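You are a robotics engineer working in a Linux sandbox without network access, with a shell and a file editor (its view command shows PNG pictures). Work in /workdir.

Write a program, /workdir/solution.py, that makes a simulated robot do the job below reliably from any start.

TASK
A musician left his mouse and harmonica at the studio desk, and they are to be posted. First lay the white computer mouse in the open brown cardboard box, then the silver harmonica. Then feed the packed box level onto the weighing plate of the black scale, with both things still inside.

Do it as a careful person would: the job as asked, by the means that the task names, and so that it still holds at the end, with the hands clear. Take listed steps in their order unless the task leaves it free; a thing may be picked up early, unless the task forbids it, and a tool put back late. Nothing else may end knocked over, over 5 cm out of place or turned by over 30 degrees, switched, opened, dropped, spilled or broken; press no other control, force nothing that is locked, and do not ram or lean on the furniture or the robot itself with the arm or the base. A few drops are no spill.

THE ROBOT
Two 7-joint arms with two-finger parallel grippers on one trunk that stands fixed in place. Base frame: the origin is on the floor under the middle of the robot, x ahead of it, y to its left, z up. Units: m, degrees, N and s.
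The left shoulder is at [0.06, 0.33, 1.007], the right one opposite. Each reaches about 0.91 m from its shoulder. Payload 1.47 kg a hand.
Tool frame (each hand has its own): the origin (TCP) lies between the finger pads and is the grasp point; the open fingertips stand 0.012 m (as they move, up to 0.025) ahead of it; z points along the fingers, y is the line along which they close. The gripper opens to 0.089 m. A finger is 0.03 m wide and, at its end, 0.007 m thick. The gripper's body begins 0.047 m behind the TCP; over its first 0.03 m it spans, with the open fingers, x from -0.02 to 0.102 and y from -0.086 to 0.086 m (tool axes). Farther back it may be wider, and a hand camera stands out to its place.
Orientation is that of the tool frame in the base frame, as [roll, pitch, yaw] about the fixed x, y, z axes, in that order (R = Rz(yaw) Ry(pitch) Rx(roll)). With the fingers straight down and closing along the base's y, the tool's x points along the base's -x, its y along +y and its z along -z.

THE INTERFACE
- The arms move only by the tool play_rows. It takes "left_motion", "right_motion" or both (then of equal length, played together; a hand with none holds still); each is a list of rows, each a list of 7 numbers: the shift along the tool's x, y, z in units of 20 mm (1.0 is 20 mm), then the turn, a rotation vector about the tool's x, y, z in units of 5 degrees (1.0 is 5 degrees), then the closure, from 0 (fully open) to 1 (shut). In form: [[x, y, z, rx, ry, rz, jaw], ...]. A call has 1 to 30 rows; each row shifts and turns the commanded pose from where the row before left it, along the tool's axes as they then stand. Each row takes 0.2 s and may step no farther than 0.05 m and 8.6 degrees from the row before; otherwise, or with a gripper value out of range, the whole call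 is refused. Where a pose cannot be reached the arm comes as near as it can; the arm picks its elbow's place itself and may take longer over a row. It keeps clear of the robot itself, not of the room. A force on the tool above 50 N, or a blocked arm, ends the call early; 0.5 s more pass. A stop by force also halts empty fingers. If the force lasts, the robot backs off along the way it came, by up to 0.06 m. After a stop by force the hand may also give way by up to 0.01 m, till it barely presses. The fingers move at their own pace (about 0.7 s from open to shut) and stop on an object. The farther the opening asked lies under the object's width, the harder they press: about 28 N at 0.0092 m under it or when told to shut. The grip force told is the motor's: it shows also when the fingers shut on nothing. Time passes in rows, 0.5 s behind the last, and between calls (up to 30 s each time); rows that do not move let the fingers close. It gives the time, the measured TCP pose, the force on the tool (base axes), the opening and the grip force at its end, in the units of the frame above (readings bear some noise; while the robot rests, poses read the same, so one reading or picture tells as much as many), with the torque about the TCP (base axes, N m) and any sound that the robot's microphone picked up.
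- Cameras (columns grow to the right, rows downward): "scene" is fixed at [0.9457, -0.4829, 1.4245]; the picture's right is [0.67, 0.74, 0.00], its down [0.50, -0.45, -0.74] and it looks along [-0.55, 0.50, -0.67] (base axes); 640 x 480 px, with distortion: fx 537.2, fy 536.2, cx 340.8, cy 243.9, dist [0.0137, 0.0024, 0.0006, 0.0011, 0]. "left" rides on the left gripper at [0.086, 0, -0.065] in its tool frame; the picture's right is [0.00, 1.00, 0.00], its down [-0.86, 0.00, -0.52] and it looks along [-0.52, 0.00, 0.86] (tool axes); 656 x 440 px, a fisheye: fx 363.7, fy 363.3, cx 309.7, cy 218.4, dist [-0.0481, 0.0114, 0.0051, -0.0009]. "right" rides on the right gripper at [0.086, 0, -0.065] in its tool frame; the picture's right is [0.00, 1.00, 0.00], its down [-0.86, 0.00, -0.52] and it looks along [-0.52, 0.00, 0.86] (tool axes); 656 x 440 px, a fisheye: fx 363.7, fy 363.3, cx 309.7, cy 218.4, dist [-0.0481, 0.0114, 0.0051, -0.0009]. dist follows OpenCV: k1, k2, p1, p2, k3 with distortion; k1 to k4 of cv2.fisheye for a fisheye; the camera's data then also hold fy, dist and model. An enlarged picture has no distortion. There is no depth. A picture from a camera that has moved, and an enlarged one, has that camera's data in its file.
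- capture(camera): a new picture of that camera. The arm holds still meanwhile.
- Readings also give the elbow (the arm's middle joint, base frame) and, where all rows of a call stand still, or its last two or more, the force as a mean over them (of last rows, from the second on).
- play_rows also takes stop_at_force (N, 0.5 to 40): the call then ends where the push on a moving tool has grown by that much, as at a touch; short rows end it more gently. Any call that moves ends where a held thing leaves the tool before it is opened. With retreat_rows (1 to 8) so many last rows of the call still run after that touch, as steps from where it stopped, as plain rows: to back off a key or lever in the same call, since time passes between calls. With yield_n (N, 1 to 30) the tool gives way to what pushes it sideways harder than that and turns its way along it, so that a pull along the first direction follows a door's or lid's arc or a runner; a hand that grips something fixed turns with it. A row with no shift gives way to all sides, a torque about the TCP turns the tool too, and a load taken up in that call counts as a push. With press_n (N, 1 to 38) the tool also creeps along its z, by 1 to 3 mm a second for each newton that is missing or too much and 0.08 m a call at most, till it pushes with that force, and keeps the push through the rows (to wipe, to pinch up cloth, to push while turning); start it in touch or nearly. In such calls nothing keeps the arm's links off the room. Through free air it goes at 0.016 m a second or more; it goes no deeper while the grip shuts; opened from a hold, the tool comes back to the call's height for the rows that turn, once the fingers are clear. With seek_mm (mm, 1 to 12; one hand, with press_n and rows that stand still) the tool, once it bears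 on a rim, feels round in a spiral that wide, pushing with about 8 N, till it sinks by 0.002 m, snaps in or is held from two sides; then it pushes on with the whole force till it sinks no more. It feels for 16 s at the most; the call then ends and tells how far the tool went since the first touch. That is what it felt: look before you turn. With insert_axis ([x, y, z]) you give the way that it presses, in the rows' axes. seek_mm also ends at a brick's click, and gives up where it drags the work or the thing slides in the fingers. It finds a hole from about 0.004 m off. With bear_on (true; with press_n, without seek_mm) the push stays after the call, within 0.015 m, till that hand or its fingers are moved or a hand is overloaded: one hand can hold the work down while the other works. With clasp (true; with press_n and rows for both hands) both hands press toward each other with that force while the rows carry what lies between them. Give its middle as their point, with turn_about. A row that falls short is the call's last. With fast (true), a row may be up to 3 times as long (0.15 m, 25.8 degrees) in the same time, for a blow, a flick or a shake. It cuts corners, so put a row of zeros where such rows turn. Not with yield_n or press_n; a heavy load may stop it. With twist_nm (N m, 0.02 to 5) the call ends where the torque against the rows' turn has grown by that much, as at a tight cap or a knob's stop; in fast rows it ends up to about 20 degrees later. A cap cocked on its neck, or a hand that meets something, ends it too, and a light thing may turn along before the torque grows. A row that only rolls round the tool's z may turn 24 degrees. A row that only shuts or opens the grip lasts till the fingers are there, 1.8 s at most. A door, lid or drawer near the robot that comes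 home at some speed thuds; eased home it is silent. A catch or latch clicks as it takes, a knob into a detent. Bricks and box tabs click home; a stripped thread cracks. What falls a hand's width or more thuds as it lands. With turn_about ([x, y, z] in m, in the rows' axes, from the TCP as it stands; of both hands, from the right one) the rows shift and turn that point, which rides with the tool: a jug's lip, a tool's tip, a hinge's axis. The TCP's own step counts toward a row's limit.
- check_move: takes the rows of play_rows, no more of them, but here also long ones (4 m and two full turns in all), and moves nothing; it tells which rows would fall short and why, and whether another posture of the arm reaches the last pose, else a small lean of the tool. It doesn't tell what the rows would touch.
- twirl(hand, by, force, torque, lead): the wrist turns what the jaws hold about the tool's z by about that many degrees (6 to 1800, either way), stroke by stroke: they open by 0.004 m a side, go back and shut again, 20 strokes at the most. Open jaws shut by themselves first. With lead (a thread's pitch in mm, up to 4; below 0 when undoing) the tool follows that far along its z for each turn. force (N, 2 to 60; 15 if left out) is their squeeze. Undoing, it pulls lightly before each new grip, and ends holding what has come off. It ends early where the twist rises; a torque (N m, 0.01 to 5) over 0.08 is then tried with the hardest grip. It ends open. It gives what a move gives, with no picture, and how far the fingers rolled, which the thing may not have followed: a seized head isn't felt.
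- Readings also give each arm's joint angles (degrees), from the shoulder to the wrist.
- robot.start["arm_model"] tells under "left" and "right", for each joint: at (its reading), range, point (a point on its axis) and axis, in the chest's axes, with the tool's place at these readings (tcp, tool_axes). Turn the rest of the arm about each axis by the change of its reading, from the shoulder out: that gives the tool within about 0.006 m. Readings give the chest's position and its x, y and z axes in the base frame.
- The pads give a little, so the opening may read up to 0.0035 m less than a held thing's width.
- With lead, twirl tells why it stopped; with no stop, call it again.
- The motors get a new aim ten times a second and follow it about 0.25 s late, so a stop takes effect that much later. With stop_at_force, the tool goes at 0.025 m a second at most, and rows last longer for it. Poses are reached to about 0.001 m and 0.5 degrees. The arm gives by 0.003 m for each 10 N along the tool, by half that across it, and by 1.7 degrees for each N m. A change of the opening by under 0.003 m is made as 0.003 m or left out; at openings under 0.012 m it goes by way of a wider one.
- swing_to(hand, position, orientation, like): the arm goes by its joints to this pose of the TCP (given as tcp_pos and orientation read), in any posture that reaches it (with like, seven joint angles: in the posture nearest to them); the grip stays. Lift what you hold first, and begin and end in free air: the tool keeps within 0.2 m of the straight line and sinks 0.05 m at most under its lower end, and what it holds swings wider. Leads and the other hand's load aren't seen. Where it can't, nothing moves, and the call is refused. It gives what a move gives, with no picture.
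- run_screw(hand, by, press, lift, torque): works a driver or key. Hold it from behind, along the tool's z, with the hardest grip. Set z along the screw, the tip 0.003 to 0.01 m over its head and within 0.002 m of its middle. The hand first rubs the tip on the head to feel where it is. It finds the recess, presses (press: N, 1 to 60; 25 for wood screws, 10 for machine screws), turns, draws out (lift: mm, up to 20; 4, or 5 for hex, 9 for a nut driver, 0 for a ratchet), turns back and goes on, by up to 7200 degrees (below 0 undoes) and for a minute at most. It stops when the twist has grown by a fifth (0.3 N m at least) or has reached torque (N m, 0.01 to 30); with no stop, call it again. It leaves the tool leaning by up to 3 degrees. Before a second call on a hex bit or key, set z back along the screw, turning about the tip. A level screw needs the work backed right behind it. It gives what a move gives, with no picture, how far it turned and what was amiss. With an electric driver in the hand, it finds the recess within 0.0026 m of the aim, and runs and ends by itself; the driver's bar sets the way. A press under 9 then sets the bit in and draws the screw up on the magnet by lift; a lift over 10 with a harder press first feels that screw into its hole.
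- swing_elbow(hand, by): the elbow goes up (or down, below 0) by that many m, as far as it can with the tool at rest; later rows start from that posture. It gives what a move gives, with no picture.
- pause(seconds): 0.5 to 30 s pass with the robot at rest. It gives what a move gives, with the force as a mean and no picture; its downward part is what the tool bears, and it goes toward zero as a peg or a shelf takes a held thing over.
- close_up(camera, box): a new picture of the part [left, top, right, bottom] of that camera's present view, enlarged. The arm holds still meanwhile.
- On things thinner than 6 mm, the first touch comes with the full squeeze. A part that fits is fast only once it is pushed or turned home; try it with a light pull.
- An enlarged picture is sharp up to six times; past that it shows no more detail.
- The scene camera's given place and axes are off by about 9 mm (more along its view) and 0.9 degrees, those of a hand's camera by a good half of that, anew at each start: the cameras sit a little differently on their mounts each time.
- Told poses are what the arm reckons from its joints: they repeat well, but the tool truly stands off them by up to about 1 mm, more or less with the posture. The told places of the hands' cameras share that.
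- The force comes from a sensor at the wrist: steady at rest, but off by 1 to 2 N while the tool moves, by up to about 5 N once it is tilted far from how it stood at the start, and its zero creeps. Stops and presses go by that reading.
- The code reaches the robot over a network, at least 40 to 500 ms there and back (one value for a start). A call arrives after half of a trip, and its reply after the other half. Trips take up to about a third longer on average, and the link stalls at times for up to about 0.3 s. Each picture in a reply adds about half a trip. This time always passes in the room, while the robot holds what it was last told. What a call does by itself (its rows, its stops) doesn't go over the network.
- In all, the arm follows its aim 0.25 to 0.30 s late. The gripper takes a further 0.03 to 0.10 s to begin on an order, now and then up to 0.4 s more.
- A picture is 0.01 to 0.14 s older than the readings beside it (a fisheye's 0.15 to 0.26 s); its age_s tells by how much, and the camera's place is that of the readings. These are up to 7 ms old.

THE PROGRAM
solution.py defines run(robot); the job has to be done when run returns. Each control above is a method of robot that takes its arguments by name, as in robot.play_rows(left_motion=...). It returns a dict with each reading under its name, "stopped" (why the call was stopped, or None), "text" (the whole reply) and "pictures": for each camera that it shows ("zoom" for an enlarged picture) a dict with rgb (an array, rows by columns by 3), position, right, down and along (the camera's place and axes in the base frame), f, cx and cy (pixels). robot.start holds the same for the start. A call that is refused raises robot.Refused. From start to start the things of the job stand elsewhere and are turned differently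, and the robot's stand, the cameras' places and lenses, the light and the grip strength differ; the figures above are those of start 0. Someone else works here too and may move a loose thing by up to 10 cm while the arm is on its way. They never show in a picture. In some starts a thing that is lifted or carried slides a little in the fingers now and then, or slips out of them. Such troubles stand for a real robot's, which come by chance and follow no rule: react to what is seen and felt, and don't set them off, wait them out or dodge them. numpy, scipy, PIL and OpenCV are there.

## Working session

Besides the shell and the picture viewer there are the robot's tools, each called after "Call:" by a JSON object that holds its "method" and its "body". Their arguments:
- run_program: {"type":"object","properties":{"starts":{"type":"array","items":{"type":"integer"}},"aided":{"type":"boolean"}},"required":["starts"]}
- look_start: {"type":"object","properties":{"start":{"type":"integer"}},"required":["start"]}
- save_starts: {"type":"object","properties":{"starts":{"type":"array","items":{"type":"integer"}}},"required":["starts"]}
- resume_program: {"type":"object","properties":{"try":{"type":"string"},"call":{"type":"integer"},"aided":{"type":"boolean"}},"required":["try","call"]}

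Start 0 reads:
time_s: 0.0
left_tcp_pos: [0.4698, 0.2534, 1.018]
left_orientation: [-180.0, 0.0, -180.0]
left_ft_force: [0.0, 0.0, 0.0]
left_ft_torque: [0.0, 0.0, 0.0]
left_gripper_width: 0.0888
left_finger_force: 0.0
left_joint angles: [92.9, -38.3, -64.6, 118.8, -34.5, 81.7, -140.2]
left_elbow: [0.1161, 0.4909, 1.2511]
right_tcp_pos: [0.3792, -0.0976, 1.079]
right_orientation: [180.0, 0.0, 180.0]
right_ft_force: [0.0, 0.0, 0.0]
right_ft_torque: [0.0, 0.0, 0.0]
right_gripper_width: 0.0888
right_finger_force: 0.0
right_joint angles: [46.2, -16.4, -8.6, 115.3, -2.5, 81.0, -141.7]
right_elbow: [0.043, -0.359, 1.303]
chest position: [0.0001, 0.0002, 1.007]
chest axes: [[1.0, -0.0002, 0.0], [0.0002, 1.0, 0.0], [0.0, 0.0, 1.0]]
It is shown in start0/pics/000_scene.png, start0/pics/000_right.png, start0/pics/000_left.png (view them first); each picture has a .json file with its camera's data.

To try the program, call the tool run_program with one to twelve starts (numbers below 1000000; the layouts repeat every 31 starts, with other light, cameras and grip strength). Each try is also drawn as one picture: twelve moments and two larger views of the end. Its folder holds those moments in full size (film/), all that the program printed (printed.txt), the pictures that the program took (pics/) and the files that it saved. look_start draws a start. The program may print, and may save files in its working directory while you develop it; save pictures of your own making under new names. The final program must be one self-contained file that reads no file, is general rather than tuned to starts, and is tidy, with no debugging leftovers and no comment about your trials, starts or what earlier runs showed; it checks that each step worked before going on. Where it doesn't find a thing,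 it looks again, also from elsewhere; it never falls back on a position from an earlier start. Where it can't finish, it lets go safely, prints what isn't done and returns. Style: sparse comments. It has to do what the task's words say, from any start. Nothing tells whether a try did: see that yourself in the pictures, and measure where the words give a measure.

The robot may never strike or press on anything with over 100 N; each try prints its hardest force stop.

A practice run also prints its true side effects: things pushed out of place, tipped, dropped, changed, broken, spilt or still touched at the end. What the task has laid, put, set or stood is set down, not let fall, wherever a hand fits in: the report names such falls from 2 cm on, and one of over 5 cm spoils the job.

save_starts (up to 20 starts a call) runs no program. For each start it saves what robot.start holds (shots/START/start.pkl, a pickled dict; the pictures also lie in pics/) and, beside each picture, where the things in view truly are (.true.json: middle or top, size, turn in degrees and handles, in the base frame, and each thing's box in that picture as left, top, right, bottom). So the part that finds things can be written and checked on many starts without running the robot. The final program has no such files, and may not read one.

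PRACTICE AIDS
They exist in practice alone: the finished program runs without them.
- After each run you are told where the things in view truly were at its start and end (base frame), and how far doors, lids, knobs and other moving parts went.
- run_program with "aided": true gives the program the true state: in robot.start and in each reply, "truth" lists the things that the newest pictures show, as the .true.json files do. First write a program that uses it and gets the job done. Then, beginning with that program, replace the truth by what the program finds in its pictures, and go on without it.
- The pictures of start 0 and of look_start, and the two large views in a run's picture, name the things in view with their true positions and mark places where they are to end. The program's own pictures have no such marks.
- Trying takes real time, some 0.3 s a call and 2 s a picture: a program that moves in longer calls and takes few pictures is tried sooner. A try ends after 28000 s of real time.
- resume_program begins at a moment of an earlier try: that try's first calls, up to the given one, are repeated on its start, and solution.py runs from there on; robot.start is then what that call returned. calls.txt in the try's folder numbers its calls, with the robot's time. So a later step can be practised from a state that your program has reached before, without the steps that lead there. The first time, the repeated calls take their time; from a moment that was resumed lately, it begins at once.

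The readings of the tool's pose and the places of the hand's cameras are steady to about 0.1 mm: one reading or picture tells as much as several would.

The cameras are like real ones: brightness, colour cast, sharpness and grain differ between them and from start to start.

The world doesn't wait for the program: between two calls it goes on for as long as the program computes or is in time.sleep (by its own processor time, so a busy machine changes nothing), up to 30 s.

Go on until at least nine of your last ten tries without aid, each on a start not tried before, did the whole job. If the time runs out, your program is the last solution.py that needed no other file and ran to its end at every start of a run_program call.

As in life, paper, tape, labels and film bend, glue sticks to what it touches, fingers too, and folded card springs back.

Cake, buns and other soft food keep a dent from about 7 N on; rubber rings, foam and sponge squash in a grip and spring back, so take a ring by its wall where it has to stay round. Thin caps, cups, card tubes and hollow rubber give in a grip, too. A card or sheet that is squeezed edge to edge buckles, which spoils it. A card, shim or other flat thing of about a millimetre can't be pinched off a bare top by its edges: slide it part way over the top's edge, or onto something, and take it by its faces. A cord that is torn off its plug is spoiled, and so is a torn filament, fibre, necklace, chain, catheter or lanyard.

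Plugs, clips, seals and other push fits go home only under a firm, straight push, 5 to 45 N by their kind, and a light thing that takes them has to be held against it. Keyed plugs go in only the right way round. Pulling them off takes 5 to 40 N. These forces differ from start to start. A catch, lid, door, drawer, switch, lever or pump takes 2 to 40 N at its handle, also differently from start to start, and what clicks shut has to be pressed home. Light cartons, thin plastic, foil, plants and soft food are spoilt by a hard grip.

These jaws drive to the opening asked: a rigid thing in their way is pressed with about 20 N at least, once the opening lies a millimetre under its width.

```bash
cd /workdir; ls -laR . | head -50; cat start0/pics/*.json; nproc; python3 -c "import cv2,scipy,numpy;print(cv2.__version__,scipy.__version__,numpy.__version__)"
```

```text
.:
total 16
drwxr-xr-x  4 agent agent 4096 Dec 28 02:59 .
drwxr-xr-x 22 root  root  4096 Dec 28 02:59 ..
drwxr-xr-x  2 agent agent 4096 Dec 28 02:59 pics
drwxr-xr-x  3 agent agent 4096 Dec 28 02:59 start0

./pics:
total 8
drwxr-xr-x 2 agent agent 4096 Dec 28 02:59 .
drwxr-xr-x 4 agent agent 4096 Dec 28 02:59 ..

./start0:
total 12
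drwxr-xr-x 3 agent agent 4096 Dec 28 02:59 .
drwxr-xr-x 4 agent agent 4096 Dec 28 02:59 ..
drwxr-xr-x 2 agent agent 4096 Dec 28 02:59 pics

./start0/pics:
total 1288
drwxr-xr-x 2 agent agent   4096 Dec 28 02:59 .
drwxr-xr-x 3 agent agent   4096 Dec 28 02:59 ..
-rw-r--r-- 1 agent agent    269 Jan  1  1970 000_left.json
-rw-r--r-- 1 agent agent 392057 Jan  1  1970 000_left.png
-rw-r--r-- 1 agent agent    272 Jan  1  1970 000_right.json
-rw-r--r-- 1 agent agent 386766 Jan  1  1970 000_right.png
-rw-r--r-- 1 agent agent    275 Jan  1  1970 000_scene.json
-rw-r--r-- 1 agent agent 513302 Jan  1  1970 000_scene.png
{"position": [0.383, 0.2544, 1.083], "right": [0.0019, 1.0, 0.0003], "down": [0.8554, -0.0018, 0.518], "along": [0.518, -0.0008, -0.8554], "f": 363.7, "cx": 309.7, "cy": 218.4, "fy": 363.3, "dist": [-0.0481, 0.0114, 0.0051, -0.0009], "model": "fisheye", "age_s": 0.165}{"position": [0.2917, -0.0977, 1.1433], "right": [0.0007, 1.0, 0.0002], "down": [0.8554, -0.0008, 0.518], "along": [0.518, -0.0002, -0.8554], "f": 363.7, "cx": 309.7, "cy": 218.4, "fy": 363.3, "dist": [-0.0481, 0.0114, 0.0051, -0.0009], "model": "fisheye", "age_s": 0.194}{"position": [0.9457, -0.4829, 1.4245], "right": [0.6742, 0.7385, 0.0], "down": [0.4972, -0.4539, -0.7395], "along": [-0.5461, 0.4986, -0.6732], "f": 537.2, "cx": 340.8, "cy": 243.9, "fy": 536.2, "dist": [0.0137, 0.0024, 0.0006, 0.0011, 0], "model": "radial", "age_s": 0.084}2
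4.12.0 1.16.1 2.3.5
```

View /workdir/start0/pics/000_scene.png

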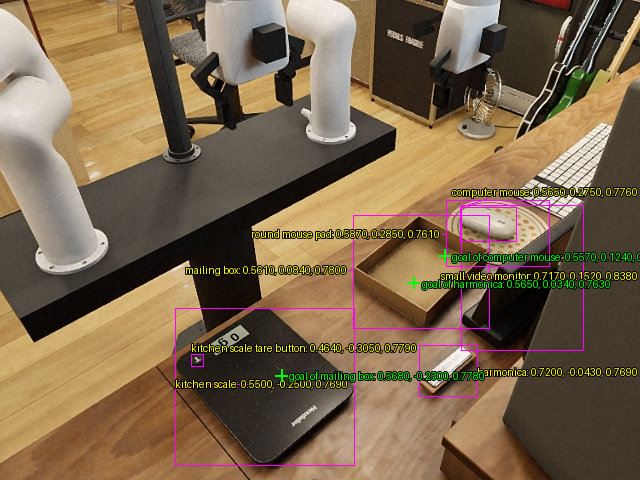

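View /workdir/start0/pics/000_right.png

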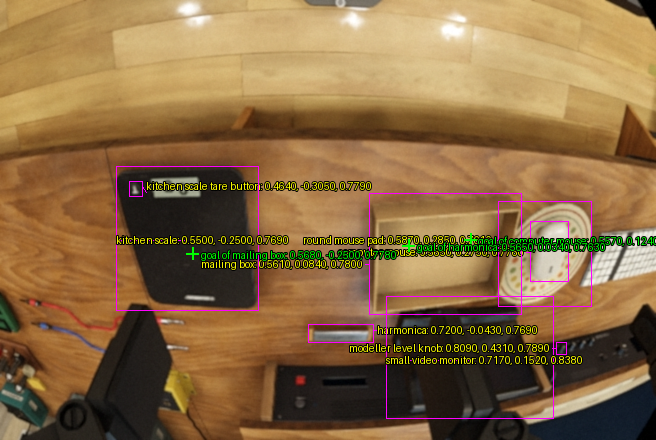

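View /workdir/start0/pics/000_left.png

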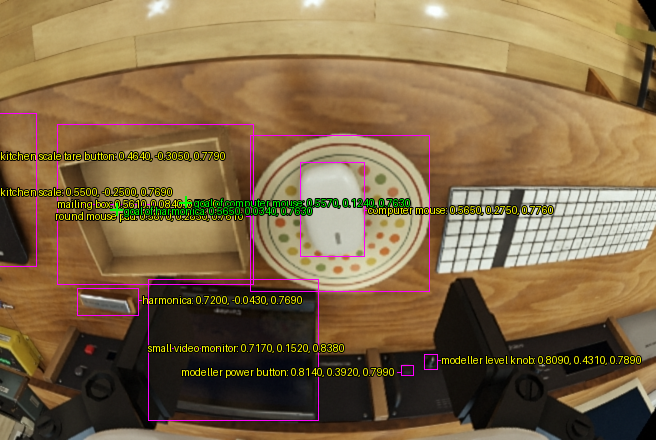

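Call:
{"method": "save_starts", "body": {"starts": [0,1,2,3,4,5,6,7,8,9,10,11,12,13,14,15,16,17,18,19]}}

```text
shots/0: start.pkl, pics/000_scene.true.json, pics/000_right.true.json, pics/000_left.true.json
shots/1: start.pkl, pics/000_scene.true.json, pics/000_right.true.json, pics/000_left.true.json
shots/2: start.pkl, pics/000_scene.true.json, pics/000_right.true.json, pics/000_left.true.json
shots/3: start.pkl, pics/000_scene.true.json, pics/000_right.true.json, pics/000_left.true.json
shots/4: start.pkl, pics/000_scene.true.json, pics/000_right.true.json, pics/000_left.true.json
shots/5: start.pkl, pics/000_scene.true.json, pics/000_right.true.json, pics/000_left.true.json
shots/6: start.pkl, pics/000_scene.true.json, pics/000_right.true.json, pics/000_left.true.json
shots/7: start.pkl, pics/000_scene.true.json, pics/000_right.true.json, pics/000_left.true.json
shots/8: start.pkl, pics/000_scene.true.json, pics/000_right.true.json, pics/000_left.true.json
shots/9: start.pkl, pics/000_scene.true.json, pics/000_right.true.json, pics/000_left.true.json
shots/10: start.pkl, pics/000_scene.true.json, pics/000_right.true.json, pics/000_left.true.json
shots/11: start.pkl, pics/000_scene.true.json, pics/000_right.true.json, pics/000_left.true.json
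shots/12: start.pkl, pics/000_scene.true.json, pics/000_right.true.json, pics/000_left.true.json
shots/13: start.pkl, pics/000_scene.true.json, pics/000_right.true.json, pics/000_left.true.json
shots/14: start.pkl, pics/000_scene.true.json, pics/000_right.true.json, pics/000_left.true.json
shots/15: start.pkl, pics/000_scene.true.json, pics/000_right.true.json, pics/000_left.true.json
shots/16: start.pkl, pics/000_scene.true.json, pics/000_right.true.json, pics/000_left.true.json
shots/17: start.pkl, pics/000_scene.true.json, pics/000_right.true.json, pics/000_left.true.json
shots/18: start.pkl, pics/000_scene.true.json, pics/000_right.true.json, pics/000_left.true.json
shots/19: start.pkl, pics/000_scene.true.json, pics/000_right.true.json, pics/000_left.true.json
```

```bash
cd /workdir; ls shots/0 shots/0/pics; cat shots/0/pics/000_scene.true.json; echo; cat shots/0/pics/000_right.true.json; echo;  python3 -c "
import pickle
s=pickle.load(open('shots/0/start.pkl','rb'))
for k,v in s.items():
    if k=='pictures':
        for c,p in v.items(): print(c,{a:(b if a!='rgb' else b.shape) for a,b in p.items()})
    else: print(k,v)
"
```

```text
shots/0:
pics
start.pkl

shots/0/pics:
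000_left.json
000_left.png
000_left.true.json
000_right.json
000_right.png
000_right.true.json
000_scene.json
000_scene.png
000_scene.true.json
{"time_s": 0.0, "things": [{"name": "computer mouse", "centre": [0.565, 0.275, 0.776], "size": [0.059, 0.103, 0.026], "yaw": -78.0, "tilt": 0, "foot_top_z": [0.763, 0.789], "box": [460, 207, 516, 241]}, {"name": "mailing box", "top": [0.561, 0.084, 0.763], "size": [0.18, 0.14], "yaw": -85.0}, {"name": "harmonica", "centre": [0.72, -0.043, 0.769], "size": [0.088, 0.025, 0.018], "yaw": 88.0, "tilt": 0, "foot_top_z": [0.76, 0.778], "box": [419, 345, 477, 396]}, {"name": "mailing box", "centre": [0.561, 0.084, 0.78], "size": [0.19, 0.15, 0.04], "yaw": -85.0, "tilt": 0, "foot_top_z": [0.76, 0.8], "box": [353, 215, 489, 328]}, {"name": "kitchen scale pan", "top": [0.568, -0.25, 0.778], "size": [0.146, 0.14], "yaw": -90.0}, {"name": "round mouse pad", "centre": [0.587, 0.285, 0.761], "size": [0.198, 0.198, 0.003], "yaw": -90.0, "tilt": 0, "foot_top_z": [0.76, 0.763], "box": [446, 200, 549, 266]}, {"name": "small video monitor", "centre": [0.717, 0.152, 0.838], "size": [0.215, 0.075, 0.157], "yaw": -92.0, "tilt": 0, "foot_top_z": [0.76, 0.917], "box": [461, 205, 583, 350]}, {"name": "kitchen scale tare button", "centre": [0.464, -0.305, 0.779], "handles": [[0.464, -0.305, 0.781]], "moves": "slides", "axis": [0.0, 0.0, -1.0], "now": -0.0, "shut_open": [0.0, 0.002], "box": [191, 354, 203, 366]}, {"name": "kitchen scale", "centre": [0.55, -0.25, 0.769], "size": [0.17, 0.22, 0.018], "yaw": -90.0, "tilt": 0, "foot_top_z": [0.76, 0.778], "box": [175, 308, 354, 465]}, {"name": "modeller power button", "centre": [0.814, 0.392, 0.799], "handles": [[0.811, 0.392, 0.799]], "moves": "slides", "axis": [1.0, 0.0, 0.0], "now": -0.0, "shut_open": [0.0,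 0.003]}, {"name": "modeller level knob", "centre": [0.809, 0.431, 0.789], "handles": [[0.808, 0.431, 0.789]], "moves": "turns", "axis": [1.0, 0.0, 0.0], "pivot": [0.818, 0.431, 0.789], "now": 135.0, "shut_open": [0.0, 270.0]}]}
{"time_s": 0.0, "things": [{"name": "computer mouse", "centre": [0.565, 0.275, 0.776], "size": [0.059, 0.103, 0.026], "yaw": -78.0, "tilt": 0, "foot_top_z": [0.763, 0.789], "box": [530, 221, 568, 281]}, {"name": "mailing box", "top": [0.561, 0.084, 0.763], "size": [0.18, 0.14], "yaw": -85.0}, {"name": "harmonica", "centre": [0.72, -0.043, 0.769], "size": [0.088, 0.025, 0.018], "yaw": 88.0, "tilt": 0, "foot_top_z": [0.76, 0.778], "box": [308, 324, 373, 342]}, {"name": "mailing box", "centre": [0.561, 0.084, 0.78], "size": [0.19, 0.15, 0.04], "yaw": -85.0, "tilt": 0, "foot_top_z": [0.76, 0.8], "box": [369, 193, 521, 314]}, {"name": "kitchen scale pan", "top": [0.568, -0.25, 0.778], "size": [0.146, 0.14], "yaw": -90.0}, {"name": "round mouse pad", "centre": [0.587, 0.285, 0.761], "size": [0.198, 0.198, 0.003], "yaw": -90.0, "tilt": 0, "foot_top_z": [0.76, 0.763], "box": [498, 201, 591, 306]}, {"name": "small video monitor", "centre": [0.717, 0.152, 0.838], "size": [0.215, 0.075, 0.157], "yaw": -92.0, "tilt": 0, "foot_top_z": [0.76, 0.917], "box": [386, 296, 553, 418]}, {"name": "kitchen scale tare button", "centre": [0.464, -0.305, 0.779], "handles": [[0.464, -0.305, 0.781]], "moves": "slides", "axis": [0.0, 0.0, -1.0], "now": -0.0, "shut_open": [0.0, 0.002], "box": [129, 181, 142, 196]}, {"name": "kitchen scale", "centre": [0.55, -0.25, 0.769], "size": [0.17, 0.22, 0.018], "yaw": -90.0, "tilt": 0, "foot_top_z": [0.76, 0.778], "box": [116, 166, 258, 310]}, {"name": "modeller power button", "centre": [0.814, 0.392, 0.799], "handles": [[0.811, 0.392,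 0.799]], "moves": "slides", "axis": [1.0, 0.0, 0.0], "now": -0.0, "shut_open": [0.0, 0.003]}, {"name": "modeller level knob", "centre": [0.809, 0.431, 0.789], "handles": [[0.808, 0.431, 0.789]], "moves": "turns", "axis": [1.0, 0.0, 0.0], "pivot": [0.818, 0.431, 0.789], "now": 135.0, "shut_open": [0.0, 270.0], "box": [556, 342, 566, 354]}]}
stopped None
text time_s: 0.0
left_tcp_pos: [0.4698, 0.2534, 1.018]
left_orientation: [-180.0, 0.0, -180.0]
left_ft_force: [0.0, 0.0, 0.0]
left_ft_torque: [0.0, 0.0, 0.0]
left_gripper_width: 0.0888
left_finger_force: 0.0
left_joint angles: [92.9, -38.3, -64.6, 118.8, -34.5, 81.7, -140.2]
left_elbow: [0.1161, 0.4909, 1.2511]
right_tcp_pos: [0.3792, -0.0976, 1.079]
right_orientation: [180.0, 0.0, 180.0]
right_ft_force: [0.0, 0.0, 0.0]
right_ft_torque: [0.0, 0.0, 0.0]
right_gripper_width: 0.0888
right_finger_force: 0.0
right_joint angles: [46.2, -16.4, -8.6, 115.3, -2.5, 81.0, -141.7]
right_elbow: [0.043, -0.359, 1.303]
chest position: [0.0001, 0.0002, 1.007]
chest axes: [[1.0, -0.0002, 0.0], [0.0002, 1.0, 0.0], [0.0, 0.0, 1.0]]
time_s 0.0
left_tcp_pos [0.4698, 0.2534, 1.018]
left_orientation [-180.0, 0.0, -180.0]
left_ft_force [0.0, 0.0, 0.0]
left_ft_torque [0.0, 0.0, 0.0]
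left_gripper_width 0.0888
left_finger_force 0.0
left_joint angles [92.9, -38.3, -64.6, 118.8, -34.5, 81.7, -140.2]
left_elbow [0.1161, 0.4909, 1.2511]
right_tcp_pos [0.3792, -0.0976, 1.079]
right_orientation [180.0, 0.0, 180.0]
right_ft_force [0.0, 0.0, 0.0]
right_ft_torque [0.0, 0.0, 0.0]
right_gripper_width 0.0888
right_finger_force 0.0
right_joint angles [46.2, -16.4, -8.6, 115.3, -2.5, 81.0, -141.7]
right_elbow [0.043, -0.359, 1.303]
chest position [0.0001, 0.0002, 1.007]
chest axes [[1.0, -0.0002, 0.0], [0.0002, 1.0, 0.0], [0.0, 0.0, 1.0]]
scene {'position': array([ 0.9457, -0.4829,  1.4245]), 'right': array([0.6742, 0.7385, 0.    ]), 'down': array([ 0.4972, -0.4539, -0.7395]), 'along': array([-0.5461,  0.4986, -0.6732]), 'f': 537.2, 'cx': 340.8, 'cy': 243.9, 'fy': 536.2, 'dist': array([0.0137, 0.0024, 0.0006, 0.0011, 0.    ]), 'model': 'radial', 'age_s': 0.084, 'rgb': (480, 640, 3)}
right {'position': array([ 0.2917, -0.0977,  1.1433]), 'right': array([7.e-04, 1.e+00, 2.e-04]), 'down': array([ 8.554e-01, -8.000e-04,  5.180e-01]), 'along': array([ 5.180e-01, -2.000e-04, -8.554e-01]), 'f': 363.7, 'cx': 309.7, 'cy': 218.4, 'fy': 363.3, 'dist': array([-0.0481,  0.0114,  0.0051, -0.0009]), 'model': 'fisheye', 'age_s': 0.194, 'rgb': (440, 656, 3)}
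left {'position': array([0.383 , 0.2544, 1.083 ]), 'right': array([1.9e-03, 1.0e+00, 3.0e-04]), 'down': array([ 0.8554, -0.0018,  0.518 ]), 'along': array([ 5.180e-01, -8.000e-04, -8.554e-01]), 'f': 363.7, 'cx': 309.7, 'cy': 218.4, 'fy': 363.3, 'dist': array([-0.0481,  0.0114,  0.0051, -0.0009]), 'model': 'fisheye', 'age_s': 0.165, 'rgb': (440, 656, 3)}
arm_model {'left': {'at': [92.93, -38.32, -64.6, 118.78, -34.5, 81.65, -140.24], 'range': [[-175.0, 175.0], [-116.0, 118.0], [-175.0, 175.0], [-3.0, 181.0], [-175.0, 175.0], [-95.0, 178.0], [-175.0, 175.0]], 'point': [[0.06, 0.33, 0.0], [0.06, 0.33, 0.0], [0.0693, 0.5115, 0.2299], [0.1157, 0.4914, 0.2438], [0.4113, 0.3023, 0.2575], [0.4113, 0.3023, 0.2575], [0.4698, 0.2537, 0.1606]], 'axis': [[0.0, 0.0, -1.0], [0.9987, -0.0511, 0.0], [-0.0317, -0.6193, -0.7845], [0.4646, 0.6858, -0.5602], [-0.7603, 0.6332, 0.1446], [0.64, 0.7684, 0.0003], [-0.0007, 0.0001, 1.0]], 'slides': [False, False, False, False, False, False, False], 'tcp': [0.4699, 0.2536, 0.0108], 'tool_axes': [[-1.0, 0.0005, -0.0007], [0.0005, 1.0, -0.0001], [0.0007, -0.0001, -1.0]]}, 'right': {'at': [46.19, -16.43, -8.56, 115.27, -2.46, 80.98, -141.67], 'range': [[-175.0, 175.0], [-116.0, 118.0], [-175.0, 175.0], [-3.0, 181.0], [-175.0, 175.0], [-95.0, 178.0], [-175.0, 175.0]], 'point': [[0.06, -0.33, 0.0], [0.06, -0.33, 0.0], [0.0026, -0.3898, 0.281], [0.0427, -0.3593, 0.2957], [0.3196, -0.1444, 0.3186], [0.3196, -0.1444, 0.3186], [0.3792, -0.0973, 0.2216]], 'axis': [[0.0, 0.0, 1.0], [-0.7216, 0.6923, 0.0], [-0.1958, -0.2041, 0.9592], [-0.6147, 0.7876, 0.0421], [0.7745, 0.6129, -0.1566], [-0.6206, 0.7842, -0.0003], [0.0004, -0.0001, -1.0]], 'slides': [False, False, False, False, False, False, False], 'tcp': [0.3793, -0.0973, 0.0718], 'tool_axes': [[-1.0, -0.0006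, -0.0004], [-0.0006, 1.0, -0.0001], [0.0004, -0.0001, -1.0]]}}
```

Call:
{"method": "save_starts", "body": {"starts": [20,21,22,23,24,25,26,27,28,29,30]}}

```text
shots/20: start.pkl, pics/000_scene.true.json, pics/000_right.true.json, pics/000_left.true.json
shots/21: start.pkl, pics/000_scene.true.json, pics/000_right.true.json, pics/000_left.true.json
shots/22: start.pkl, pics/000_scene.true.json, pics/000_right.true.json, pics/000_left.true.json
shots/23: start.pkl, pics/000_scene.true.json, pics/000_right.true.json, pics/000_left.true.json
shots/24: start.pkl, pics/000_scene.true.json, pics/000_right.true.json, pics/000_left.true.json
shots/25: start.pkl, pics/000_scene.true.json, pics/000_right.true.json, pics/000_left.true.json
shots/26: start.pkl, pics/000_scene.true.json, pics/000_right.true.json, pics/000_left.true.json
shots/27: start.pkl, pics/000_scene.true.json, pics/000_right.true.json, pics/000_left.true.json
shots/28: start.pkl, pics/000_scene.true.json, pics/000_right.true.json, pics/000_left.true.json
shots/29: start.pkl, pics/000_scene.true.json, pics/000_right.true.json, pics/000_left.true.json
shots/30: start.pkl, pics/000_scene.true.json, pics/000_right.true.json, pics/000_left.true.json
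```

```bash
cd /workdir; cat > summ.py <<'E'
import json,pickle,sys,glob
for s in range(31):
    try: st=pickle.load(open(f'shots/{s}/start.pkl','rb'))
    except: continue
    th={}
    for c in ['scene','right','left']:
        for t in json.load(open(f'shots/{s}/pics/000_{c}.true.json'))['things']:
            th[(t['name'],'top' in t)]=t
    print('==',s,'L',st['left_tcp_pos'],st['left_orientation'],'R',st['right_tcp_pos'],st['right_orientation'],'chest',st['chest position'],'cam',st['scene']['position'])
    for k,t in sorted(th.items()):
        if 'handles' in t: continue
        print('   ',k[0],t.get('centre',t.get('top')),t.get('size'),t.get('yaw'),t.get('foot_top_z',''))
E
python3 summ.py
```

```text
Traceback (most recent call last):
  File "/workdir/summ.py", line 9, in <module>
    print('==',s,'L',st['left_tcp_pos'],st['left_orientation'],'R',st['right_tcp_pos'],st['right_orientation'],'chest',st['chest position'],'cam',st['scene']['position'])
                                                                                                                                                  ~~^^^^^^^^^
KeyError: 'scene'
```

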